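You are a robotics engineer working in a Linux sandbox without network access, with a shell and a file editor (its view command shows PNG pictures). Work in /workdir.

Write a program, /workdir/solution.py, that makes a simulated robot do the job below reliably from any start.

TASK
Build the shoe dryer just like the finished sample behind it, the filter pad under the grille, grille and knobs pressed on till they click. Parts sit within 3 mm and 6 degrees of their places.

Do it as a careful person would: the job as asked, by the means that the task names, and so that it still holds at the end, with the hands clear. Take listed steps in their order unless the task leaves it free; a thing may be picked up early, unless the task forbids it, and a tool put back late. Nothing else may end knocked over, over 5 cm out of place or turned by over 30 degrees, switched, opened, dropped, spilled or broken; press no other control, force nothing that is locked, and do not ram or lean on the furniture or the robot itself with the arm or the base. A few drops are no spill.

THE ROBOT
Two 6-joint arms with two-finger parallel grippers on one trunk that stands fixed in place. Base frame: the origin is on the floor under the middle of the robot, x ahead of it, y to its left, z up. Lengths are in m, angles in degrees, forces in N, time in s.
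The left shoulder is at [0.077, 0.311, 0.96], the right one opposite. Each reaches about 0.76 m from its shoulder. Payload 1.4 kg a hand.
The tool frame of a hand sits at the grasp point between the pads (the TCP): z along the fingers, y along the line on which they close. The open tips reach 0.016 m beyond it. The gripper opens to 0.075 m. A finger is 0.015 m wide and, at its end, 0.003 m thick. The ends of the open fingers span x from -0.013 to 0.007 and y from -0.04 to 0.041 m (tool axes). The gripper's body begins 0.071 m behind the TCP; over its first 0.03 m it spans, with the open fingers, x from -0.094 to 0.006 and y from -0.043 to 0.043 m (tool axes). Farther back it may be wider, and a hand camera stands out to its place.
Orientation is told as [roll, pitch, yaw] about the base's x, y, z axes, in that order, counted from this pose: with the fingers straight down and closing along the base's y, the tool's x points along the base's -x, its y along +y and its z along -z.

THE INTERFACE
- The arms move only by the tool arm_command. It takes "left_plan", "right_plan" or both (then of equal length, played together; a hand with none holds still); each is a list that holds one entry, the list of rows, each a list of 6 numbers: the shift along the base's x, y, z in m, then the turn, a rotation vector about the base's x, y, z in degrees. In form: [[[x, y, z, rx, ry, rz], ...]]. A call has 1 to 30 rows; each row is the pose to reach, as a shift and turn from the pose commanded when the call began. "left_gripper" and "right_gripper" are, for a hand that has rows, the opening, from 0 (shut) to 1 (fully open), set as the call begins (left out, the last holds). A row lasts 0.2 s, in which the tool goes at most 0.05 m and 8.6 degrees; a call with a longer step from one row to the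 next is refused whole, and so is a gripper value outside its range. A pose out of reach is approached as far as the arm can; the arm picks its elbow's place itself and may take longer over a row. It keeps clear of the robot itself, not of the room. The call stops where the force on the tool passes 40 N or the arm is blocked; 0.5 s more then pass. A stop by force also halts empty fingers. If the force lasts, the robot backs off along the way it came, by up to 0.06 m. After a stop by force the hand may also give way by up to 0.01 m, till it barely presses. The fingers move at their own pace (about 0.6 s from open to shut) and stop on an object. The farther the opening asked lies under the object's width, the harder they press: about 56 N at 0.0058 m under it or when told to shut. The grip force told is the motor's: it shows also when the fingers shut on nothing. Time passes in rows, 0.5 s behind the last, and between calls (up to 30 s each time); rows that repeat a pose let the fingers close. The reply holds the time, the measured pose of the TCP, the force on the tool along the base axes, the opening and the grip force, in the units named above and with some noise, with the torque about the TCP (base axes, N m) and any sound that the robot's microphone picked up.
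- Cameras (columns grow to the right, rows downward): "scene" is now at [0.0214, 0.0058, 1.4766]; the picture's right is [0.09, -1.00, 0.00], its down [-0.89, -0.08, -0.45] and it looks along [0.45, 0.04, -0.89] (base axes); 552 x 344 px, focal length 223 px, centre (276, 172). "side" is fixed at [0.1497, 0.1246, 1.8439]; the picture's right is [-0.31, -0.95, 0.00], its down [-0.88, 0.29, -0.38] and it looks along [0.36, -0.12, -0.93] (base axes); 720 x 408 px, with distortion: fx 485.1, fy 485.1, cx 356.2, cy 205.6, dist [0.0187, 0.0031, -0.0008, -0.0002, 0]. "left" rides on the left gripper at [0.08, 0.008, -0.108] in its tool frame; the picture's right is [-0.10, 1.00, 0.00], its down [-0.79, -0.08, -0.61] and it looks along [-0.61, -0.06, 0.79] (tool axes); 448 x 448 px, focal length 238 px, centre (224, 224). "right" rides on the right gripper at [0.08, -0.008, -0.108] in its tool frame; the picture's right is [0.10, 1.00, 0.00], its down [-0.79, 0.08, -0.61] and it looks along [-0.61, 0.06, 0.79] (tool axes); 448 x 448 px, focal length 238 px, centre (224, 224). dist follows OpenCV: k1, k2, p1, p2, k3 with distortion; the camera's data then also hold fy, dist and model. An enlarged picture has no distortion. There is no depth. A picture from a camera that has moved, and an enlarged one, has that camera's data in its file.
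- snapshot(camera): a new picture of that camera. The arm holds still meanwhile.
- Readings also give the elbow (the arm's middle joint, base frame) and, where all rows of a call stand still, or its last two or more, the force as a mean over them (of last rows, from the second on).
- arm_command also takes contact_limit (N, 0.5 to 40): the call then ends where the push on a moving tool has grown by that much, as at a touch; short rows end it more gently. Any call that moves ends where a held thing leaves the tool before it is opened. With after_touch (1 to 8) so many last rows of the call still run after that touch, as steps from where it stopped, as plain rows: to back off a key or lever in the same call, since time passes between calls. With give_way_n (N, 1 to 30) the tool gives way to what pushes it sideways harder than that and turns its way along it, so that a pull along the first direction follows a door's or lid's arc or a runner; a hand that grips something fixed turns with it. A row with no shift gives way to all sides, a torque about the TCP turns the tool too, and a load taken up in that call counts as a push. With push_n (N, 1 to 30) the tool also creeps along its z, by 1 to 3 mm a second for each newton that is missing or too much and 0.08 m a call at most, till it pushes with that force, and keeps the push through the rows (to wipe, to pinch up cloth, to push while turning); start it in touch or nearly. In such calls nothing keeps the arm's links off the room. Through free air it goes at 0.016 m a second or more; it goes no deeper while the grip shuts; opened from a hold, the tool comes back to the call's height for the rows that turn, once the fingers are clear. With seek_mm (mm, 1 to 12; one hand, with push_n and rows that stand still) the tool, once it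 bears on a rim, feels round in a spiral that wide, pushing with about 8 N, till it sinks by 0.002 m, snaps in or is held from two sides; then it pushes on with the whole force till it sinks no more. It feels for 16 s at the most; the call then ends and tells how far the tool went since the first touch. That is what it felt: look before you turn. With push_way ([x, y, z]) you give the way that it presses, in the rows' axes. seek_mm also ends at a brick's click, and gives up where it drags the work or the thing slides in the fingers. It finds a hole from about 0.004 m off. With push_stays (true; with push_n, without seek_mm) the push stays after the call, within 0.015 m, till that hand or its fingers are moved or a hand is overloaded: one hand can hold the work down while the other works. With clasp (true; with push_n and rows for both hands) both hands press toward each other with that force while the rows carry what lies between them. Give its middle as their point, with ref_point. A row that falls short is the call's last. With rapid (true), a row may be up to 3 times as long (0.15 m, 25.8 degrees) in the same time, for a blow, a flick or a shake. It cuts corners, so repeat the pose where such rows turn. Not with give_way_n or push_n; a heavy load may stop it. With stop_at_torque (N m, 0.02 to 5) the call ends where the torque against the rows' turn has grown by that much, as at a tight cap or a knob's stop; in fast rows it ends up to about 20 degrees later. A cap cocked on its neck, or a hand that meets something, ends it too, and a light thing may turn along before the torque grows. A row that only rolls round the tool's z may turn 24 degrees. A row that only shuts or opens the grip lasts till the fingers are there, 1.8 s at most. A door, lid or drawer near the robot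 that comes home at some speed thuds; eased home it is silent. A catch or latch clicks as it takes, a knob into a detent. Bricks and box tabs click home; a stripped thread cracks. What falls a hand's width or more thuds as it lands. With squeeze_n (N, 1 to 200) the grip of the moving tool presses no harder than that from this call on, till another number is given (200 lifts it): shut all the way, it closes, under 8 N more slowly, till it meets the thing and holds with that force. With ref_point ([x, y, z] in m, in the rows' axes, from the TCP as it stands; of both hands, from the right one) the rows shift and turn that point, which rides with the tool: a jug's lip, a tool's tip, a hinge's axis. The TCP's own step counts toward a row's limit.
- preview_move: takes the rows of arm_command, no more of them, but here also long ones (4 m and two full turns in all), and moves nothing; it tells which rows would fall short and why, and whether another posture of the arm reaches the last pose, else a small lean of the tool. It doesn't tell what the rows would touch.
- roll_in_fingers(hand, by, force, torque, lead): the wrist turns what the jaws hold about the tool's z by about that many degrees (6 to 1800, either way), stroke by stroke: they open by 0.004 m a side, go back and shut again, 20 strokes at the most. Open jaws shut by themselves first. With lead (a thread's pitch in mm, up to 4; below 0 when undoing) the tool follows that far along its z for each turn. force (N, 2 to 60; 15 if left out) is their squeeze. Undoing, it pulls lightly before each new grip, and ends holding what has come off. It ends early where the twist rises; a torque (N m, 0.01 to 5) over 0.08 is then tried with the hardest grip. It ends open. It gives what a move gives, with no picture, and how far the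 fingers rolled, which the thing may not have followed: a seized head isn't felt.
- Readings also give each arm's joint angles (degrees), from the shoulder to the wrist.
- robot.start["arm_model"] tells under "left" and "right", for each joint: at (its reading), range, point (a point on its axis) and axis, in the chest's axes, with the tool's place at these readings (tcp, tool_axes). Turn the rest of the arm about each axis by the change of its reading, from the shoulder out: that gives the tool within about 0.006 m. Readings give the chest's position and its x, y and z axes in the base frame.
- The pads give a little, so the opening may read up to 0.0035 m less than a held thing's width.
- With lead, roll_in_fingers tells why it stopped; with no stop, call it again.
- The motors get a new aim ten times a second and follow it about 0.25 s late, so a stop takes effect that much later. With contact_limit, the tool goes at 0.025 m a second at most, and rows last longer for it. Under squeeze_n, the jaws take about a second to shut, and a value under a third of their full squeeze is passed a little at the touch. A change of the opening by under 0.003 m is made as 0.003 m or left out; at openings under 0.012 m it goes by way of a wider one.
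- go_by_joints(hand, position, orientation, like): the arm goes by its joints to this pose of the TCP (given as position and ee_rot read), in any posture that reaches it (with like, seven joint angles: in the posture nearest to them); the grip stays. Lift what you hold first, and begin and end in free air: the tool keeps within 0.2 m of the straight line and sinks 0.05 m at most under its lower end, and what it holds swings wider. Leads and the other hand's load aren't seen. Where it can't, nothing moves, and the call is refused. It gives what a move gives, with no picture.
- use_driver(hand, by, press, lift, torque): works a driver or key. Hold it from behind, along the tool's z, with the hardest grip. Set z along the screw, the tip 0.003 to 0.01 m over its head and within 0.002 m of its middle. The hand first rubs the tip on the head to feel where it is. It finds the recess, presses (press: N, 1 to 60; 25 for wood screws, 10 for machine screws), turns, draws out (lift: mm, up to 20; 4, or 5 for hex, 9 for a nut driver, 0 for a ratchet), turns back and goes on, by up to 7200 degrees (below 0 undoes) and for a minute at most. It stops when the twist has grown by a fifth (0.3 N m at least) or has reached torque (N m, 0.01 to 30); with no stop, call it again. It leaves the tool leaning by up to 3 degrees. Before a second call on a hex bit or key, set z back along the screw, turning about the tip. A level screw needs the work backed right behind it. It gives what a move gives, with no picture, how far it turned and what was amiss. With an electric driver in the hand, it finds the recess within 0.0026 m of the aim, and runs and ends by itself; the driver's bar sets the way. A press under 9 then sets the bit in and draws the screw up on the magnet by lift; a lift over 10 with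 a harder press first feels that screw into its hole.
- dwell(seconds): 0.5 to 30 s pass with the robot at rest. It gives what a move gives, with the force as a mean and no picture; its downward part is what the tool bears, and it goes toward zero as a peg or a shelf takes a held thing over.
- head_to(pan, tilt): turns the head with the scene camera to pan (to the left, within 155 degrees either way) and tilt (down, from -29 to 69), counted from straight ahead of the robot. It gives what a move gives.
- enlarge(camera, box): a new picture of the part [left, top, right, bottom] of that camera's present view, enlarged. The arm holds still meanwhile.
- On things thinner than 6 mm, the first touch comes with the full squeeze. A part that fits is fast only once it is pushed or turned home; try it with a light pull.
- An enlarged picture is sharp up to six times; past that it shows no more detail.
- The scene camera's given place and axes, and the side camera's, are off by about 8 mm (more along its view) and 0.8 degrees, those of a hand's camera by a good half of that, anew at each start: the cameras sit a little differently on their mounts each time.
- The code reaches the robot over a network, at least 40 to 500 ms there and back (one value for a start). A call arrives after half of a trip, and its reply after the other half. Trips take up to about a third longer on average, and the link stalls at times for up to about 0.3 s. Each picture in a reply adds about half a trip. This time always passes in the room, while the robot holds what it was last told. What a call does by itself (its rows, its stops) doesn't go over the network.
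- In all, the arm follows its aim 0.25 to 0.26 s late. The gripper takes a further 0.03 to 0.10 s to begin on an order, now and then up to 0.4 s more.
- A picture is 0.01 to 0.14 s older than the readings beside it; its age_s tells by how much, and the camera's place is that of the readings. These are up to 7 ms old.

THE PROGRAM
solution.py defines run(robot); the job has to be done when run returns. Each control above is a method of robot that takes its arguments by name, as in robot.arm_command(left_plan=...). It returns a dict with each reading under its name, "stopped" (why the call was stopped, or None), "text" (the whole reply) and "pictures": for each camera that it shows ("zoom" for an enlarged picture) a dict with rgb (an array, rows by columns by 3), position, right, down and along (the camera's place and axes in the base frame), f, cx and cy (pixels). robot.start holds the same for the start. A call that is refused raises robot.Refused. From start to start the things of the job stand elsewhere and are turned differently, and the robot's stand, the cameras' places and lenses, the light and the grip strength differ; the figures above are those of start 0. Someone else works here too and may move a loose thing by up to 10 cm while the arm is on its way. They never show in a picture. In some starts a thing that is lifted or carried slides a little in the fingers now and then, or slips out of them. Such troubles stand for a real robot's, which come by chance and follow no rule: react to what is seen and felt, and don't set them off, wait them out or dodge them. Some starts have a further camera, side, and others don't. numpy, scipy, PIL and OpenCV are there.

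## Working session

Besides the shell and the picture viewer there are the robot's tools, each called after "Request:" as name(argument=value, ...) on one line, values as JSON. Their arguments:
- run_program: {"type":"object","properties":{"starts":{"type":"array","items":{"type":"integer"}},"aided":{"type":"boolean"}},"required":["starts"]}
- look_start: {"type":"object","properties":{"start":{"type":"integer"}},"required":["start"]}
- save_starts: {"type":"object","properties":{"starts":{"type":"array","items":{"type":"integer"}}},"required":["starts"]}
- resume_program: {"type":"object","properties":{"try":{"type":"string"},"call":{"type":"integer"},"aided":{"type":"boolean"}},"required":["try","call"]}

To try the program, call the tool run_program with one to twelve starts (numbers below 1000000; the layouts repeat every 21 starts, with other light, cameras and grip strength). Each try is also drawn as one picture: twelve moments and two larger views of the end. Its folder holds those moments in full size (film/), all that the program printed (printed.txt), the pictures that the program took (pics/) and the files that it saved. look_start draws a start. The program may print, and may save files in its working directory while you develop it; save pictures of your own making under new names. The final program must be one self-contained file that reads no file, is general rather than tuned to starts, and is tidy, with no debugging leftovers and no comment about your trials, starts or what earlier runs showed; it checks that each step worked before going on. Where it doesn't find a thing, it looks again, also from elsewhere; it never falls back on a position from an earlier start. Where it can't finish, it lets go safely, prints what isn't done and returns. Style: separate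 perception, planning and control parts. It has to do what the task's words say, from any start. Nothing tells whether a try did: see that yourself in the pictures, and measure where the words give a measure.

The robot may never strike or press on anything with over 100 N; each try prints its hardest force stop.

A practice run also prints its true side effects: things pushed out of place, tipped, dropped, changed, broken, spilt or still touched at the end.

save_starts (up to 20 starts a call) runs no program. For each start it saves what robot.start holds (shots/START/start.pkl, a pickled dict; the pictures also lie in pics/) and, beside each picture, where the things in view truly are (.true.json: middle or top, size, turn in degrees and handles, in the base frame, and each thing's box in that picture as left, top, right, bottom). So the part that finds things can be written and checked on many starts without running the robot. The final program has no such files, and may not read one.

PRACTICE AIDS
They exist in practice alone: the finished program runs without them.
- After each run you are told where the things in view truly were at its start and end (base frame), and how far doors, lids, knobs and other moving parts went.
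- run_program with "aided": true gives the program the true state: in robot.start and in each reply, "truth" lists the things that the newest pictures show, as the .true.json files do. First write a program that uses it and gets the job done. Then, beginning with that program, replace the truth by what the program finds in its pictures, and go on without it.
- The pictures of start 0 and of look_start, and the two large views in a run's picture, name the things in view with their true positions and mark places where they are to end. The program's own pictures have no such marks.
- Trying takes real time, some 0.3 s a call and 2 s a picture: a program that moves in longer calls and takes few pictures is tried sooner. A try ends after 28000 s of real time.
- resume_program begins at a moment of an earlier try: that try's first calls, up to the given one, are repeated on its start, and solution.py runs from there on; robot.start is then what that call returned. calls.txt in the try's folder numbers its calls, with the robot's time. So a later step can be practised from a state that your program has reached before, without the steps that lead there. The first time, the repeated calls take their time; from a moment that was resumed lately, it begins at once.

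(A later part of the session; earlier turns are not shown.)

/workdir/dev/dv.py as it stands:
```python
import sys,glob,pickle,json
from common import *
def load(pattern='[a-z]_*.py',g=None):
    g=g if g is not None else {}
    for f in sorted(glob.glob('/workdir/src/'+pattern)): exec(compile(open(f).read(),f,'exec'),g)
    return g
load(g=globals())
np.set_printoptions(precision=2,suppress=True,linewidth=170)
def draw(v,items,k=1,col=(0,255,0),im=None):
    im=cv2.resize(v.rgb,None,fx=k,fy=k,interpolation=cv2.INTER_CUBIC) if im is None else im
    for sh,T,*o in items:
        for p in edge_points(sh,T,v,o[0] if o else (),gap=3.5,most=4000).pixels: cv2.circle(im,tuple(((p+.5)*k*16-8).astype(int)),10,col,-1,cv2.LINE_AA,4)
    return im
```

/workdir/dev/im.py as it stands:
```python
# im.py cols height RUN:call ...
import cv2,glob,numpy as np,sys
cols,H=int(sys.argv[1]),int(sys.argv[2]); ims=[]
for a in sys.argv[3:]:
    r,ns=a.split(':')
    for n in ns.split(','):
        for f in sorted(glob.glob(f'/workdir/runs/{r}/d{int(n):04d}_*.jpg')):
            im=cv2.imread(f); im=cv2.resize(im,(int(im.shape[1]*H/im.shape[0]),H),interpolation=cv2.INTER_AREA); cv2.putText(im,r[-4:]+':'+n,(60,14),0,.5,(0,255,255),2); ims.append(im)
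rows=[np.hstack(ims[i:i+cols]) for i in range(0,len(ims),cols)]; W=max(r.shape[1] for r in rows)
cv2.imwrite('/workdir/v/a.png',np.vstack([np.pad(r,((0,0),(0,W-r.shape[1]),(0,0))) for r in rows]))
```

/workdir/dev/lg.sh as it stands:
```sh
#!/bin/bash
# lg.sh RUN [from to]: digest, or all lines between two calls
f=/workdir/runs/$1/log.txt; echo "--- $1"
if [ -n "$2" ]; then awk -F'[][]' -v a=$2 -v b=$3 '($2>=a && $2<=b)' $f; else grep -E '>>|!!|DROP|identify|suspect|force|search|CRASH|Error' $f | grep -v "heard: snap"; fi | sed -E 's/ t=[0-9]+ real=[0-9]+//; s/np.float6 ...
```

```bash
cd /workdir && W=170 dev/lg.sh 031_start56 655 700; cat dev/debug.py
```

```text
--- 031_start56
[659] seat 0.49/0.49 [0.6 0.8 25.2 -0. 0.1 0.] dhold [-1.3 -0. 0.7 0.1] e[3. -0.2 1.2] t0
[665] seat 0.50/0.69 [3.6 1.2 34.9 -0.1 -5.6 0.] dhold [-6. 0.2 -8.9 -5.7] e[-0.7 0.3 10.6] t0
[674] seat 0.72/0.58 [1.1 -1.8 30.8 -0.5 -0.1 0.1] dhold [0.2 0. -0.3 1.1] e[0.2 -0.1 10.8] t4
[677] >> Setback: the left arm doesn't follow its command.
[679] hold 0.51/0.53 [-0.3 -0. 0.2 -0. 0.8 0.] w 0.0311
[681] hold 0.59/0.73 [-0.4 -0.1 0.3 -0. 0.6 0.] w 0.0311
[696] == long duct left seat cost 2.4 w 32 tilt 65>65 from [466. 9.3 745.] to [645.6 13.9 775.]
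[700] look 0.70 moved [0.3 -2.2 -0.2 0. 0.5 1.1] e[0.5 -2.2 -0.2] t0 tool err 


# ---------------------------------------------------------------- development only
import time as _time, pickle as _pickle, traceback as _tb
np.set_printoptions(precision=1, suppress=True, linewidth=200)
_S = dict(truth=None, n=0, calls=0, b=None, t0=_time.time(), pics=[])
def _e(A, B): return difference(A, B) / spread(1, 1)
def _p(*a):
    with open('log.txt', 'a') as f: _print(re.sub(' +', ' ', ' '.join(map(str, (f"[{_S['calls']}]", *a)))).replace('[ ', '[').replace(' ]', ']'), file=f)
_print = print
def print(*a, **k):
    _p('>>', *a)
    if not a[0].startswith('Setback'): _print(f"[{_S['calls']}]", *a, **k)
def _wrap(owner, name):
    def deco(f):
        g = globals(); old = g[name] if owner is None else getattr(owner, name)
        new = lambda *a, **k: f(old, *a, **k)
        g.__setitem__(name, new) if owner is None else setattr(owner, name, new)
    return deco
def _draw(v, items, others=(), text='', size=448):
    k = size / v.rgb.shape[0]; im = cv2.resize(v.rgb, None, fx=k, fy=k, interpolation=cv2.INTER_AREA)
    for (sh, T), col in zip(items, ((0, 255, 0), (255, 0, 255), (0, 255, 255))):
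        for p in edge_points(sh, T, v, [o for o in others if o[0] is not sh or not np.allclose(o[1], T, atol=.02)], gap=5 / k, most=3000).pixels:
            cv2.circle(im, tuple(((p + .5) * k * 16 - 8).astype(int)), 12, col, -1, cv2.LINE_AA, 4)
    cv2.putText(im, text, (3, 14), 0, .5, (255, 255, 0)); return im
def _save(tag, ims):
    cv2.imwrite(f"d{_S['calls']:04d}_{tag}.jpg", np.hstack(ims)[..., ::-1], [cv2.IMWRITE_JPEG_QUALITY, 88])
def _rec(tag, kind, T, views, others):
    names = {id(v): k for k, v in globals().items() if isinstance(v, Shape)} | {id(v.shape): k + '.shape' for k, v in globals().items() if isinstance(v, Kind)} | {id(v): f'FINGERS[{k}]' for k, v in FINGERS.items()} | {id(v): f'LINKS[{k}]' for k, v in enumerate(LINKS)}
    _pickle.dump(dict(tag=tag, kind=kind.name, T=T, views=[(cv2.imencode('.jpg', v.rgb, [cv2.IMWRITE_JPEG_QUALITY, 97])[1], v.f, v.centre, v.T) for v in views], others=[(names[id(s)], X) for s, X in others], truth=_S['truth'], W=_S.get('W'), hold=_S['b'].load and _S['b'].load.hold), open(f"r{_S['calls']:04d}.pkl", 'wb'))
def _true(kind, T):
    ts = [t for t in _S['truth'] or () if t['name'] == kind.name]
    if not ts: return ''
    c = middle_of(kind.shape, T); W = _S.get('W', np.eye(4)); c = apply(W, c[None])[0]
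    t = min(ts, key=lambda t: norm(np.array(t['centre']) - c))
    return f"e{(c - t['centre']) * 1000} t{t['tilt']}"
@_wrap(Link, 'call')
def _(old, self, control, **k):
    _S['calls'] += 1; r = old(self, control, **k)
    if r.get('truth'): _S['truth'] = r['truth']
    if control == 'arm_command':
        h = [l for l in r['text'].split('\n') if 'heard' in l]
        for hand in SIDES:
            F = np.array(r[hand + '_ft_force'])
            if hand + '_plan' in k and not _S.get('lower'):
                _S.setdefault('F', []).append(norm(F))
                if norm(F) > 12: _p('   force', hand, F, [f.name for f in _tb.extract_stack() if f.name not in ('_', '<lambda>')][-4:-1])
        if h or r['stopped']: _p('   !!', h, r['stopped'])
    return r
@_wrap(Eyes, 'discover')
def _(old, self):
    r = old(self)
    if r:
        B = self.scene.base; _p('base', B[:3, 3] * 1000, np.arctan2(B[1, 0], B[0, 0]) / DEG, [(s.kind.name[:5], round(s.place[0, 3] * 1000), round(s.place[0, 0])) for s in self.scene.seats[2:]], self.head.gains * 100)
    else: _p('discover failed')
    return r
@_wrap(Eyes, 'search')
def _(old, self, view, robot, changed):
    before = list(self.scene.parts); miss = self.scene.missing(); old(self, view, robot, changed)
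    new = [p for p in self.scene.parts if p not in before]
    if miss:
        _p('search: missing', len(miss), 'found', [(p.kind.name, (p.T[:3, 3] * 1000).round().tolist(), round(p.T[2, 2], 1)) for p in new] if len(new) < 4 else len(new), 'still', [k.name for k in self.scene.missing()])
        im = view.rgb.copy()
        for p in self.scene.parts:
            for x in edge_points(p.kind.shape, p.T, view, gap=4).pixels: cv2.circle(im, tuple(x.round().astype(int)), 0, (0, 255, 0) if p in new else (255, 0, 255))
        _save('search', [im]); _pickle.dump((view.rgb, view.f, view.centre, view.T, self.scene.base, [(p.kind.name, p.T) for p in before], [k.name for k in miss]), open(f"s{_S['calls']:04d}.pkl", 'wb'))
    if 'W' not in _S and _S['truth'] and len(self.scene.parts) > 8:
        A = np.array([middle_of(p.kind.shape, p.T) for p in self.scene.parts]); ts = _S['b'].link.robot.start['truth'] + _S['truth']
        Bm = np.array([min((t['centre'] for t in ts if t['name'] == p.kind.name), key=lambda c: norm(c - a), default=a) for p, a in zip(self.scene.parts, A)])
        x = least_squares(lambda x: (apply(twist(np.r_[x[:3], 0, 0, x[3]]), A) - Bm).ravel() * 1000, np.zeros(4), loss='soft_l1').x
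        W = twist(np.r_[x[:3], 0, 0, x[3]]); B = W @ self.scene.base
        Bt = shift(*B[:2, 3].round(2), .79) @ rot(2, round(np.arctan2(B[1, 0], B[0, 0]) / DEG / 15) * 15 * DEG)
        _p('true base?', B[:3, 3] * 1000, _e(B, Bt)); _S['W'] = Bt @ inv(self.scene.base) if norm(_e(B, Bt)[:2]) < 2.5 else W
@_wrap(Builder, 'calibrate')
def _(old, self, arm):
    r = old(self, arm); m = arm.model
    if m.sightings: _p('calib', arm.hand, len(m.sightings), 'res', (np.array([untwist(a @ m.camera(q) @ s) for q, a, s, w in m.sightings]) / spread(1, 1)).std(0), m.errors / np.r_[[DEG] * 9, spread(1, 1), spread(1, 1)], self.eyes.cameras[arm.hand].gains * 100)
    return r
@_wrap(None, 'locate')
def _(old, kind, poses, view, reach, sigma, others=(), *a, **k):
    r = old(kind, poses, view, reach, sigma, others, *a, **k); _S['loc'] = (r, view, others); return r
@_wrap(Eyes, 'calibrate')
def _(old, self, hand):
    n = len(self.models[hand].sightings); r = old(self, hand); f, v, o = _S['loc']
    if n == len(self.models[hand].sightings): _p('  calib view failed', f.fit and (f.fit.quality, f.fit.count)); _save('calib', [_draw(v, [(BASE, f.T), (BASE, self.scene.base)], o)])
    return r
@_wrap(Eyes, 'find_fingertips')
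def _(old, self, hand, views):
    m = self.models[hand]; a = inv(m.mount)[:3, 3]; old(self, hand, views)
    _p('tips', hand, m.tcps and ((m.tcps[0] - a) * 1000, (m.tcps[0] - inv(m.mount)[:3, 3]) * 1000))
    _save('tips', [_draw(View(v.rgb, v.f, v.centre, m.mount), [(fingertips(self.link.opening(hand)), np.eye(4))], size=672) for v in views[:2]])
@_wrap(None, 'identify')
def _(old, kind, point, above, near, base, others):
    t = _time.time(); f = old(kind, point, above, near, base, others); point = np.array(point)
    _p(f'   identify {kind.name} {f.score:.2f}', 'at', middle_of(kind.shape, f.T) * 1000, 'tilt', round(np.degrees(np.arccos(np.clip(f.T[2, 2], -1, 1)))), _true(kind, f.T), f'{_time.time() - t:.0f}s')
    _rec('ident', kind, (point, base, f.T), [near, above], others); _save('ident', [_draw(v, [(kind.shape, f.T)], others, f'{f.score:.2f}') for v in (near, above)]); return f
@_wrap(Eyes, 'search_changes')
def _(old, self, view, robot, changed):
    n = len(self.scene.parts); old(self, view, robot, changed)
    for p in self.scene.parts[n:]: _p('suspect', p.kind.name, p.T[:3, 3] * 1000, _true(p.kind, p.T))
import os as _os
_n = re.search(r'start(\d+)', _os.getcwd()); DROPS = 0.35 if _n and 1000 <= int(_n[1]) < 2000 else 0
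@_wrap(Arm, 'follow')
def _(old, self, path, pace):
    b = _S['b']; rng = _S.setdefault('rng', np.random.default_rng(int(abs(b.link.robot.start['left_position'][0]) * 1e5)))
    if DROPS and b.load and b.load.arm is self and b.load.held and rng.random() < DROPS and _S.setdefault('drops', []).count(b.load.kind) < 1:
        _S['drops'].append(b.load.kind); full = np.vstack([self.q, path]); s = rng.random() * (len(full) - 1); k = int(s)
        old(self, np.vstack([full[1:k + 1], full[k] + (s - k) * (full[k + 1] - full[k])]), pace)
        _p('DROP', b.load.kind.name, (self.tool @ b.load.hold)[:3, 3] * 1000); self.open(b.load.width + .02); self.shut(200); return
    return old(self, path, pace)
@_wrap(Eyes, 'part_on_table')
def _(old, self, hand, part, reach):
    r = old(self, hand, part, reach); f, v, o = _S['loc']
    _p(f'   look {f.score:.2f}', 'moved', _e(part.T, f.T), _true(part.kind, f.T), 'tool err', _e(_S['b'].arms[hand].tool, f.T @ _S['move'].grasp) if reach < .01 else '')
    _rec('look', part.kind, part.T, [v], o); _save('look', [_draw(v, [(part.kind.shape, f.T)], o, f'{f.score:.2f}')]); return r
@_wrap(None, 'best_fit')
def _(old, kind, guesses, cov, views, others, slack):
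    r = old(kind, guesses, cov, views, others, slack); _S.setdefault('bf', []).append((r, views, others)); return r
def _last(kind, T, tag):
    L = _S.pop('bf'); f, views, o = next((x for x in L if T is not None and np.allclose(x[0].T, T)), L[0])
    _rec(tag, kind, T if T is not None else f.T, views, o)
    _save(tag, [_draw(v, [(kind.shape, f.T), (BASE, _S['b'].scene.base)], o + [(kind.shape, f.T)], f'{f.score:.2f}') for v in views])
    return '/'.join(f'{x[0].score:.2f}' for x in L)
@_wrap(Eyes, 'hold_of')
def _(old, self, hand, kind, hold, *a):
    _S.pop('bf', 0); r = old(self, hand, kind, hold, *a); pin = inv(hold) @ shift(z=PINCH)
    _p('   hold', _last(kind, None, 'hold'), r is not None and _e(hold @ pin, r @ pin), 'w', self.link.opening(hand)); return r
@_wrap(Eyes, 'at_seat')
def _(old, self, hand, seat, hold=None, part=None, learn=False):
    _S.pop('bf', 0); kind = seat.kind; r = old(self, hand, seat, hold, part, learn); sc = _last(kind, r and r[0], 'seat')
    pin = inv(hold) @ shift(z=PINCH) if hold is not None else None
    _p('   seat' if hold is not None else '   left', sc, r and _e(r[1], r[0]), 'dhold', r and hold is not None and _e(hold @ pin, r[2] @ pin)[[0, 1, 2, 4]], r and _true(kind, r[0])); return r
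@_wrap(Builder, 'lower')
def _(old, self, height, count):
    arm = self.load.arm; T0 = arm.tool; g = arm.send; log = []; _S['lower'] = True
    def send(qs, **k):
        g(qs, **k); F = self.link.reply[arm.hand + '_ft_force']; log.append(f"{norm(difference(T0, arm.aim)[:3]) * 1000:.0f}:{(T0[2, 3] - arm.tool[2, 3]) * 1000:.1f}/{F[2]:.0f},{np.hypot(*F[:2]):.0f}N")
    arm.send = send
    try: r = old(self, height, count)
    finally: del arm.send; _S['lower'] = False
    _p(f'   lower {height * 1000:.1f}', *log, r, _e(T0, arm.tool)[:2]); return r
@_wrap(Builder, 'carry_out')
def _(old, self, m):
    _S['move'] = m; tl = lambda T: round(np.degrees(np.arccos(np.clip(-T[2, 2], -1, 1))) * (1 if T[2, 0] <= 0 else -1))
    _p(f"== {m.part.kind.name} {self.working[m.arm].hand} {'seat' if m.seat else 'table'}{' skewed' * m.skewed} cost {m.cost:.1f} w {m.width * 1000:.0f} tilt {tl(m.part.T @ m.grasp)}>{tl(m.place @ m.grasp)} from {m.part.T[:3, 3] * 1000} to {m.place[:3, 3] * 1000} t={self.link.reply['t']:.0f} real={_time.time() - _S['t0']:.0f}")
    return old(self, m)
@_wrap(Builder, 'build')
def _(old, self):
    _S['b'] = self
    try: return old(self)
    except Setback: raise
    except Exception: _p(_tb.format_exc()); print('CRASH', _tb.format_exc()[-500:])
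    finally: import resource; print(f"end t={self.link.reply['t']:.0f} real={_time.time() - _S['t0']:.0f} cpu={_time.process_time():.0f} {resource.getrusage(0).ru_maxrss // 1000}MB"); _p('forces', np.percentile(_S['F'], [50, 90, 99, 100]))
```

```bash
cd /workdir && W=170 dev/lg.sh 031_start56 590 682; ls runs/031_start56/d0{352,359,6[4-8]}*; python3 dev/im.py 2 330 031_start56:352,359,659,665,674,679
```

```text
--- 031_start56
[592] seat 0.67/0.68 [0.1 1.2 24.2 -0.1 0.1 -0.2] dhold [-0.3 -0.1 0.2 -0.] e[1.5 0.3 1.2] t1
[597] seat 0.70/0.71 [0.4 2. 22.1 0. -0.3 -0.1] dhold [-0.4 0. 0.3 -0.6] e[2.2 -0. 1.1] t1
[606] seat 0.69/0.70 [-1.1 -0.7 25.8 -0.3 0.2 0.1] dhold [0.7 -0. -0.5 0.5] e[1.3 -0.4 0.8] t1
[609] lower 25.8 36:8.2/8,5N 48:8.6/11,6N 15:10.2/1,1N False [0. 0.4]
[613] seat 0.70/0.64 [-5.7 -0.1 29.3 0.6 1.3 0.] dhold [0.2 0. -0.2 0.5] e[1. -0.7 0.3] t0
[620] seat 0.67/0.68 [-1.9 -0.3 24.9 -0.3 -0. -0.] dhold [-0. -0. 0.1 -0.] e[1.3 0. 0.9] t1
[622] lower 24.9 34:24.7/3,2N 31:24.6/2,0N True [1. -0.]
[627] left 0.88 [-0.1 0.2 0.5 0.2 0.7 -1.] dhold False e[1. -0.1 0.5] t0
[634] == long duct left seat cost 2.1 w 32 tilt 60>60 from [474.2 -235.9 745.] to [645.6 13.9 775.]
[638] look 0.77 moved [-0.5 -1.1 0.9 0.2 0.4 0.9] e[0.2 -3.5 0.9] t0 tool err 
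[641] look 0.68 moved [0.5 -1.2 0.1 -0.1 -0. 0.] e[0.7 -4.7 1.1] t0 tool err [0.3 -0.8 0.9 -0.1 -0.2 -0.2]
[644] hold 0.75 [-0.3 0.2 -0.5 0.2 -0.4 -0.3] w 0.0312
[648] seat 0.74/0.74 [0.1 -2.8 56.6 0. 0.1 -0.1] dhold [0. 0.1 -0.5 0.4] e[1.4 -0.8 -0.4] t0
[653] seat 0.51/0.50 [-1.1 1.1 23.9 0.1 0.1 0.] dhold [-0.1 -0. 0.1 -0.1] e[1.2 0. -0.1] t0
[659] seat 0.49/0.49 [0.6 0.8 25.2 -0. 0.1 0.] dhold [-1.3 -0. 0.7 0.1] e[3. -0.2 1.2] t0
[665] seat 0.50/0.69 [3.6 1.2 34.9 -0.1 -5.6 0.] dhold [-6. 0.2 -8.9 -5.7] e[-0.7 0.3 10.6] t0
[674] seat 0.72/0.58 [1.1 -1.8 30.8 -0.5 -0.1 0.1] dhold [0.2 0. -0.3 1.1] e[0.2 -0.1 10.8] t4
[677] >> Setback: the left arm doesn't follow its command.
[679] hold 0.51/0.53 [-0.3 -0. 0.2 -0. 0.8 0.] w 0.0311
[681] hold 0.59/0.73 [-0.4 -0.1 0.3 -0. 0.6 0.] w 0.0311
runs/031_start56/d0352_look.jpg
runs/031_start56/d0359_look.jpg
runs/031_start56/d0641_look.jpg
runs/031_start56/d0644_hold.jpg
runs/031_start56/d0648_seat.jpg
runs/031_start56/d0653_seat.jpg
runs/031_start56/d0659_seat.jpg
runs/031_start56/d0665_seat.jpg
runs/031_start56/d0674_seat.jpg
runs/031_start56/d0679_hold.jpg
runs/031_start56/d0681_hold.jpg
```

View /workdir/v/a.png

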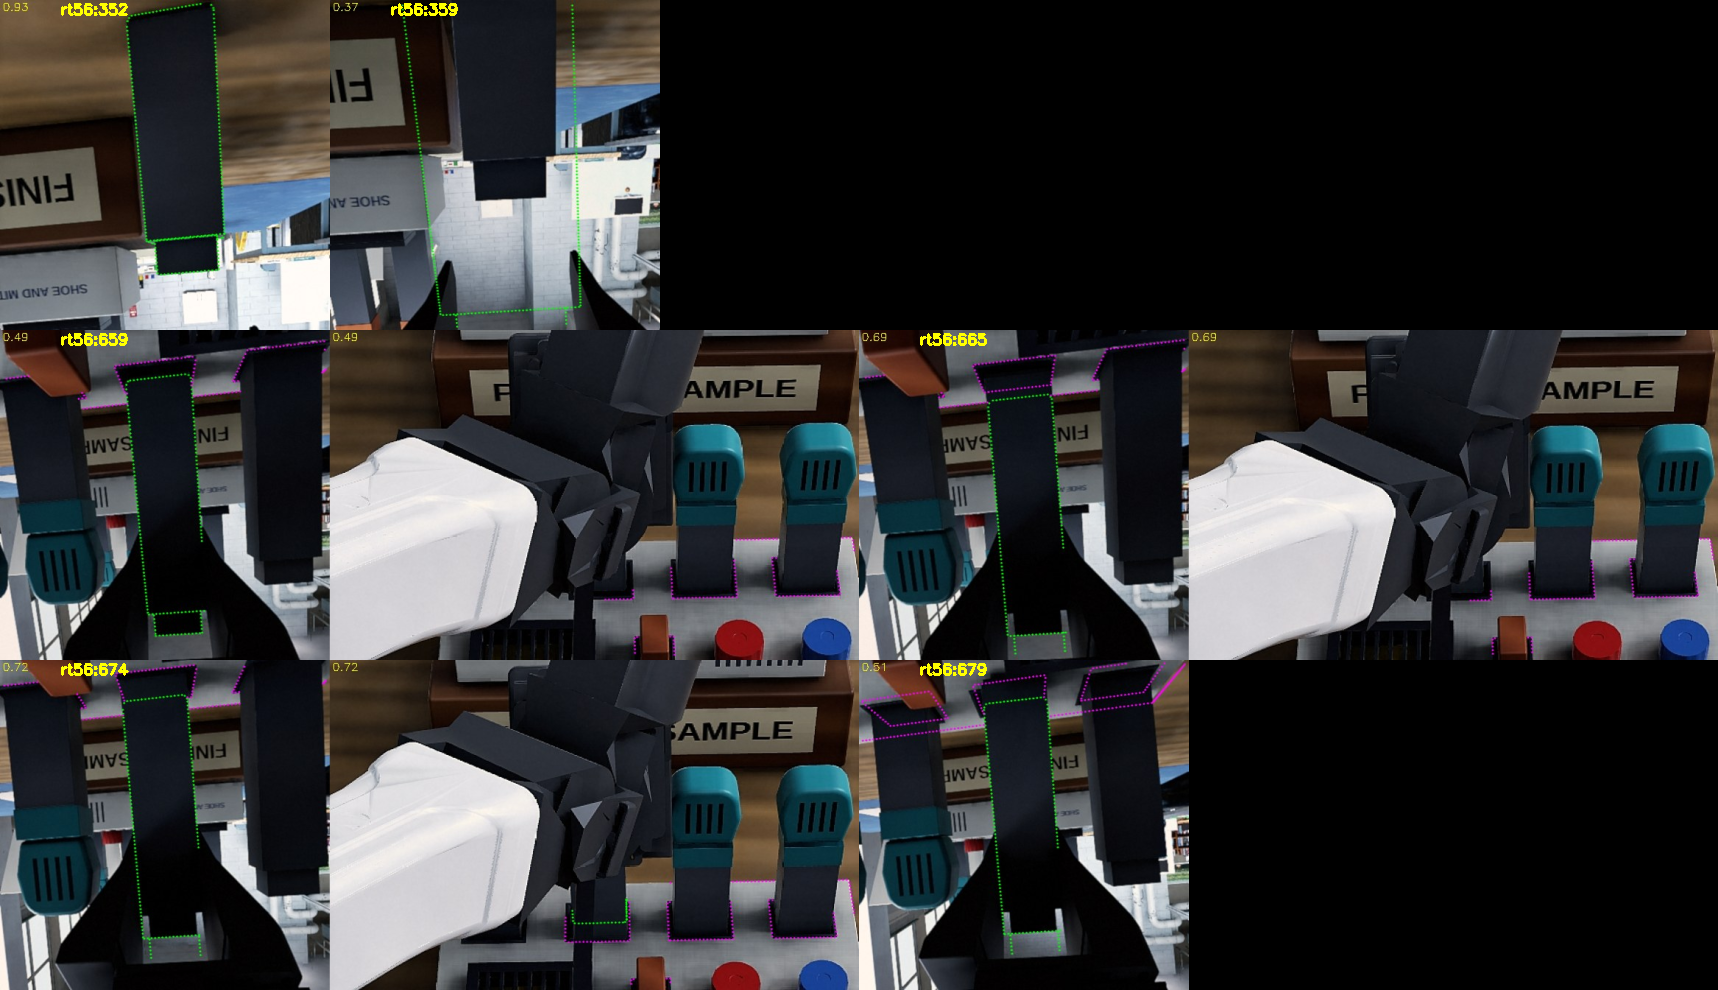

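```bash
cd /workdir && sed -n 350,366p runs/031_start56/calls.txt | cut -c1-260; cat src/b_robot.py
```

```text
350 645.4 s arm_command
351 646.9 s arm_command
352 647.2 s enlarge
353 650.5 s arm_command
354 653.9 s arm_command
355 657.8 s arm_command
356 661.8 s arm_command
357 665.9 s arm_command
358 669.8 s arm_command
359 670.3 s enlarge
360 672.7 s arm_command
361 674.4 s arm_command
362 675.9 s arm_command
363 679.6 s arm_command
364 686.6 s arm_command
365 688.2 s arm_command
366 688.6 s enlarge
SIDES = {"left": 1, "right": -1}
UPPER_ARM, FOREARM, WRIST, HAND = 0.264, (0.245, 0, 0.06), 0.074, (0.044, 0, 0.1663)
TOOL_DOWN = rot(1, np.pi)
STIFFNESS = np.array([75, 75, 75, 14, 10, 10])   # of the joints, in N m per radian
COMMAND_LIMITS = np.array([[-147, -87, -70, -88, -88, -118], [147, 117, 84, 88, 88, 118]]) * DEG
STRAIGHT = -np.arctan2(FOREARM[0], FOREARM[2])   # the elbow's angle in a stretched arm
STRETCHED = UPPER_ARM + norm(np.array(FOREARM))  # its length from shoulder to wrist


def shoulder_of(side):
    return shift(0.06, 0.3 * side, 0.96)


def chain(side, q):
    """Frames of the shoulder, upper arm, forearm, wrist and tool for joint angles along q's last axis."""
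    q = np.moveaxis(q, -1, 0)
    shoulder = shoulder_of(side) @ rot(2, q[0]) @ shift(x=0.02)
    upper = shoulder @ rot(1, q[1])
    fore = upper @ shift(z=UPPER_ARM) @ rot(1, q[2])
    wrist = fore @ shift(*FOREARM) @ rot(1, q[3])
    return shoulder, upper, fore, wrist, wrist @ shift(x=WRIST) @ rot(2, q[4]) @ rot(0, q[5]) @ rot(1, np.pi / 2) @ shift(*HAND)


def solve(side, T):
    """Joint angles for tool poses. Out of reach, the arm points toward them, nearly stretched."""
    flange = inv(shoulder_of(side)) @ T @ inv(shift(*HAND)) @ rot(1, -np.pi / 2)
    x, y, z = np.moveaxis(flange[..., :3, 3], -1, 0)
    swing = np.arctan2(y, x)
    M = rot(2, -swing) @ flange
    pitch = (np.arctan2(-M[..., 2, 0], M[..., 0, 0]) + np.pi / 2) % (2 * np.pi) - np.pi / 2
    out, up = np.hypot(x, y) - 0.02 - WRIST * np.cos(pitch), z + WRIST * np.sin(pitch)
    fore = norm(np.array(FOREARM))
    stretch = (out ** 2 + up ** 2 - UPPER_ARM ** 2 - fore ** 2) / (2 * UPPER_ARM * fore)
    bend = np.arccos(np.clip(stretch, -1, np.cos(5 * DEG)))
    lean = np.arctan2(out, up) - np.arctan2(fore * np.sin(bend), UPPER_ARM + fore * np.cos(bend))
    elbow = bend + STRAIGHT
    yaw, roll = np.arcsin(np.clip(M[..., 1, 0], -1, 1)), np.arctan2(-M[..., 1, 2], M[..., 1, 1])
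    return np.stack([swing, lean, elbow, pitch - lean - elbow, yaw, roll], -1)


def pressing(side, q, sideways):
    """By how much to command the joints beyond q for each newton with which the fingers are to press downward.

    A command that goes straight down also pushes along a slanting hand, which may slide the work over the table.
    That share of the push is held to `sideways`.
    """
    pinches = (chain(side, q + 1e-5 * np.eye(7, 6))[-1] @ shift(z=PINCH))[:, :3, 3]
    J = (pinches[:6] - pinches[6]).T / 1e-5
    force = np.linalg.solve(J / STIFFNESS @ J.T, UP)
    force /= -force[2]
    force[:2] /= max(norm(force[:2]) / sideways, 1)
    return force @ J / STIFFNESS


def finger_shape(side):
    """A finger in the tool's frame, with its inner face at y = 0."""
    tip, kink, root, foot = (rect(6 - back, thick, z, (6 + back) / 2, side * thick / 2)
                             for back, thick, z in ((-6, 3, 14), (-26, 8.5, -12), (-47, 18, -40), (-94, 28, -62)))
    return Shape(sharp=[np.vstack([tip, kink]), np.vstack([kink, root]), np.vstack([root, foot])])


FINGERS = {side: finger_shape(side) for side in (-1, 1)}
PALM = Shape(sharp=[cuboid(100, 90, -104, -62, -44), cylinder(33, -200, -104, -44, sides=12)])
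CAMERA_ARM = Shape(sharp=[cuboid(90, 20, -132, -114, 35), cuboid(30, 44, -136, -110, 92)])
LINKS = [Shape(sharp=[cuboid(110, 110, -75, 40, -10)]),
         Shape(sharp=[cuboid(70, 84, -30, 290)]),
         Shape(sharp=[cuboid(130, 100, -40, 95, 25), cuboid(200, 70, 25, 95, 180)]),
         Shape(sharp=[cuboid(140, 70, -35, 95, 38)])]
TRUNK = Shape(sharp=[cuboid(270, 880, 840, 895, 25), cuboid(90, 90, 895, 1400, -20)])

# For collision checks, the hand as spheres (x, y, z, radius). A finger's y counts from its inner face.
FINGER_SPHERES = MM * np.array([(x, r, z, r) for z, r, xs in (
    (13.5, 1.5, (-5, 5)), (5, 2.5, (-10, 3.5)), (-3, 3.5, (-17, -7, 2)), (-13, 4.5, (-24, -12, 1)),
    (-25, 6.5, (-30, -16, -2)), (-39, 9, (-40, -22, -4)), (-57, 13, (-84, -58, -32, -8))) for x in xs])
HAND_SPHERES = MM * np.array([(x, y, -84, 24) for x in (-72, -44, -16) for y in (-22, 22)]
                             + [(-44, 0, z, 36) for z in (-120, -150, -180)]
                             + [(x, 0, -122, 15) for x in (10, 35, 60)] + [(89, y, -116, 21) for y in (-8, 8)])
LENS = MM * np.array([80, 0, -108])
FOREARM_SPHERES = MM * np.array([(x, 0, 60, 42) for x in (85, 125, 165, 205, 245)])
WRIST_SPHERES = MM * np.array([(37, 0, 0, 40), (74, 0, 55, 45)])


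def hand_spheres(opening):
    """The hand's spheres in the tool's frame, for an opening or an array of them."""
    finger = FINGER_SPHERES + np.multiply.outer(opening, [0, 0.5, 0, 0])[..., None, :]
    body = np.broadcast_to(HAND_SPHERES, finger.shape[:-2] + HAND_SPHERES.shape)
    return np.concatenate([finger, finger * [1, -1, 1, 1], body], -2)


def carried(T, spheres):
    centres = apply(T, spheres[..., :3])
    return np.concatenate([centres, np.broadcast_to(spheres[..., 3:], centres.shape[:-1] + (1,))], -1)


def hand_things(tool, opening):
    return [(FINGERS[side], tool @ shift(y=side * opening / 2)) for side in FINGERS] + [(PALM, tool)]


def fingertips(opening):
    tips = [solid + [0, side * opening / 2, 0] for side in FINGERS for solid in FINGERS[side].solids[:2]]
    return Shape(smooth=np.array(tips) / MM)


class ArmModel:
    """Where an arm truly is for given readings. Its errors are learnt from its camera's views."""

    # Errors: the six joints' zeros, the sag of three joints per metre of lever, the arm's root, the camera's mount.
    PRIOR = np.r_[np.array([1.5, 2, 2, 3, 3, 3, 1.5, 1.5, 1.5]) * DEG, spread(15, [0.3, 0.3, 1]), spread([4, 4, 7], 0.5)]
    UNEXPLAINED = spread(0.7, 0.2)
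    TCP_DOUBT = np.array([0.3, 0.5, 1.5]) * MM

    def __init__(self, side, lens, ahead):
        self.side, self.lens = side, lens
        self.errors, self.covariance = np.zeros(len(self.PRIOR)), np.diag(self.PRIOR ** 2)
        self.sightings, self.tcps = [], []
        self.outset = np.zeros(2)   # by how much the true wrist lies farther out than the joints' errors explain
        self.face(ahead)

    def face(self, ahead):
        """Keeps the arm on the side of the work, since the room behind the robot is unknown."""
        self.ahead = ahead
        self.low = np.array([max(ahead / DEG - 105, -145), -45, -69, -88, -88, -118]) * DEG
        self.high = np.array([min(ahead / DEG + 105, 145), 116, 80, 88, 88, 118]) * DEG

    @property
    def drift(self):
        """How far a hand that hangs straight ahead is off its reading. Mostly, that is the error of the world frame."""
        q = np.array([0, 30, -10, 70, 0, 0]) * DEG
        return (self.tool(q) - chain(self.side, q)[-1])[:2, 3]

    def outset_at(self, q):
        return np.cos(q[..., 0]) * self.outset[0] + np.sin(q[..., 0]) * self.outset[1]

    def slack(self, q):
        """How far the joints are from their limits. A millimetre of reach that is left counts as a degree."""
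        spare = STRETCHED * (1 - np.cos((q[..., 2] + self.errors[2] - STRAIGHT) / 2))
        spare = spare - np.maximum(self.outset_at(q), 0.5 * MM)
        return np.minimum(np.minimum(q - self.low, self.high - q).min(-1), spare / MM * DEG)

    def within_reach(self, q):
        """Joint angles that the arm can be sent to. An elbow that is too straight is bent without turning the hand."""
        least_bend = 2 * np.arccos(1 - np.maximum(self.outset_at(q) - 3 * MM, 0) / STRETCHED)
        least = np.maximum(STRAIGHT + least_bend - self.errors[2], COMMAND_LIMITS[0, 2])
        excess = np.maximum(least - q[..., 2], 0)
        return np.clip(q + excess[..., None] * [0, -0.49, 1, -0.51, 0, 0], *COMMAND_LIMITS)

    def bias(self, q, errors):
        _, upper, fore, wrist, tool = chain(self.side, q)
        hand = (tool @ shift(-0.044, 0, -0.1))[..., :2, 3]
        outward = np.stack([np.cos(q[..., 0]), np.sin(q[..., 0])], -1)
        levers = np.stack([((hand - joint[..., :2, 3]) * outward).sum(-1) for joint in (upper, fore, wrist)], -1)
        return errors[:6] + (levers * errors[6:9]) @ np.eye(6)[1:4]

    def root(self, errors):
        return shoulder_of(self.side) @ twist(errors[9:15]) @ inv(shoulder_of(self.side))

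    def frames(self, q, errors=None):
        errors = self.errors if errors is None else errors
        return [self.root(errors) @ frame for frame in chain(self.side, q + self.bias(q, errors))]

    def tool(self, q):
        return self.frames(q)[-1]

    def camera(self, q, errors=None):
        errors = self.errors if errors is None else errors
        return self.frames(q, errors)[-1] @ self.lens @ twist(errors[15:])

    @property
    def mount(self):
        """The camera's pose in the tool's frame."""
        return self.lens @ twist(self.errors[15:])

    def joints_at(self, camera):
        return self.joints(camera @ inv(self.mount))

    def joints(self, T):
        """The readings at which the tool truly has these poses. Out of reach, they lie beyond the limits."""
        true = solve(self.side, inv(self.root(self.errors)) @ T)
        return true - self.bias(true - self.errors[:6], self.errors)

    def things(self, q, opening):
        frames = self.frames(q)
        return hand_things(frames[-1], opening) + list(zip(LINKS, frames))

    def link_spheres(self, q):
        _, _, fore, wrist, _ = self.frames(q)
        return np.concatenate([carried(fore, FOREARM_SPHERES), carried(wrist, WRIST_SPHERES)], -2)

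    def doubt(self, q, T):
        """Covariance, in its own frame, of where a thing at T will appear to the camera."""
        seen = inv(self.camera(q)) @ T
        steps = np.eye(len(self.errors)) * 1e-5
        J = np.array([untwist(inv(T) @ self.camera(q, self.errors + step) @ seen) for step in steps]).T / 1e-5
        return J @ self.covariance @ J.T + np.diag(self.UNEXPLAINED ** 2)

    def learn(self, q, base, seen, information):
        """Takes in that the base, standing at `base`, had the pose `seen` in the camera's frame."""
        covariance = inv(information + np.eye(6)) + np.diag(self.UNEXPLAINED ** 2)
        self.sightings.append((q, inv(base), seen, np.linalg.cholesky(inv(covariance)).T))
        self.refit()

    def learn_tcp(self, seen):
        """Takes in where the TCP lies in the camera's frame."""
        self.tcps.append(seen)
        self.refit()

    def refit(self):
        qs, into_base, seens, weights = map(np.array, zip(*self.sightings))

        def misfit(scaled):
            errors = scaled * self.PRIOR
            off = into_base @ self.camera(qs, errors) @ seens
            off = np.c_[off[:, :3, 3], Rotation.from_matrix(off[:, :3, :3]).as_rotvec()]
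            tcp = np.reshape(self.tcps, (-1, 3)) - inv(self.lens @ twist(errors[15:]))[:3, 3]
            return np.r_[np.einsum("nij,nj->ni", weights, off).ravel(), (tcp / self.TCP_DOUBT).ravel(), scaled]

        result = least_squares(misfit, self.errors / self.PRIOR, loss="soft_l1", f_scale=2.5)
        self.errors = result.x * self.PRIOR
        self.covariance = inv(result.jac.T @ result.jac) * np.outer(self.PRIOR, self.PRIOR)
```

```bash
cd /workdir && ls runs/031_start56/pics | grep -E '^(35|36)' ; ls runs/031_start56 | grep -v -E '^[drs][0-9]'; grep -n calib runs/031_start56/log.txt | cut -c1-250; cat runs/031_start56/pics/359_zoom.json | head -c 900; echo; cat runs/031_start56/pics/352_zoom.json | head -c 900; cat dev/rec.py; W=170 dev/lg.sh 031_start56 379 395
```

```text
351_right.json
351_right.png
352_zoom.json
352_zoom.png
353_zoom.json
353_zoom.png
359_right.json
359_right.png
360_zoom.json
360_zoom.png
361_zoom.json
361_zoom.png
363_zoom.json
363_zoom.png
364_zoom.json
364_zoom.png
365_zoom.json
365_zoom.png
366_zoom.json
366_zoom.png
367_zoom.json
367_zoom.png
368_zoom.json
368_zoom.png
calls.txt
film
film.png
log.txt
pics
printed.txt
solution.py
5:[28] calib left 7 res [0.4 0.7 0.5 0.2 0.1 0.1] [-0.2 -0.7 -0.9 -2.5 -0.2 -1.8 1.1 -0.2 -0.1 -22.6 8.3 4.1 0.1 -0.1 -0.1 -7.3 -7.5 -13.9 -0. 0.1 -0.1] [104.9 98.8 96.7]
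7:[43] calib right 7 res [0.7 0.5 0.2 0.1 0.2 0.3] [-0.7 -0.4 0.4 1.8 2.2 -1.2 0.9 -0. -0. 1.4 3. 5.6 -0.1 -0. -0.3 -2.1 -1.7 4.8 -0.4 -0.2 -0.] [103.8 100. 96.5]

{"position": [0.5043, -0.0492, 0.8689], "right": [-0.031, 0.9974, -0.0643], "down": [-0.0129, 0.064, 0.9979], "along": [0.9995, 0.0317, 0.0109], "f": 456.3, "cx": 211.8, "cy": 284.2, "age_s": 0.093}from dv import *
import common,time
KINDS={k.name:k for k in list(globals().values()) if isinstance(k,Kind)}
def rec(f):
    r=pickle.load(open(f,'rb')); r['kind']=KINDS[r['kind']]; r['name']=f.split('/')[-2][:3]+'_'+f.split('/')[-2].split('start')[1]+':'+f[-8:-4]
    r['views']=[View(cv2.imdecode(a,1),b,c,d,COLOURS if i else HAND_COLOURS) for i,(a,b,c,d) in enumerate(r['views'])]; r['others']=[(eval(s),X) for s,X in r['others']]; return r
def recs(run): return sorted(glob.glob(f'/workdir/runs/{run}*/r*.pkl'))
--- 031_start56
[379] == short duct left table cost 3.4 w 32 tilt 69>70 from [743.7 163.3 744.] to [455.4 23.2 745.]
[383] look 0.96 moved [3.4 0.1 -0.6 0.1 0.3 -1.3] e[1.1 -0.6 -1.6] t0 tool err 
[386] look 0.93 moved [2.6 -0.8 -0.4 0. -0.1 2.7] e[3.7 -1.4 -2.] t0 tool err [2.6 -1.7 -0.2 0.2 -0.1 3.]
[389] look 0.91 moved [0.1 -0.2 0.1 -0.1 -0.2 -0.] e[3.6 -1.5 -1.9] t0 tool err [0.2 -1. 1.2 -0.4 -0.2 -0.]
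[392] hold 0.80 [-0.8 0.2 -0.4 0.1 -0.1 -0.3] w 0.0311
[395] hold 0.69/0.70 [0.1 0. -0.1 -0. -0.6 -0.] w 0.0311cat: runs/031_start56/pics/359_zoom.json: No such file or directory
```

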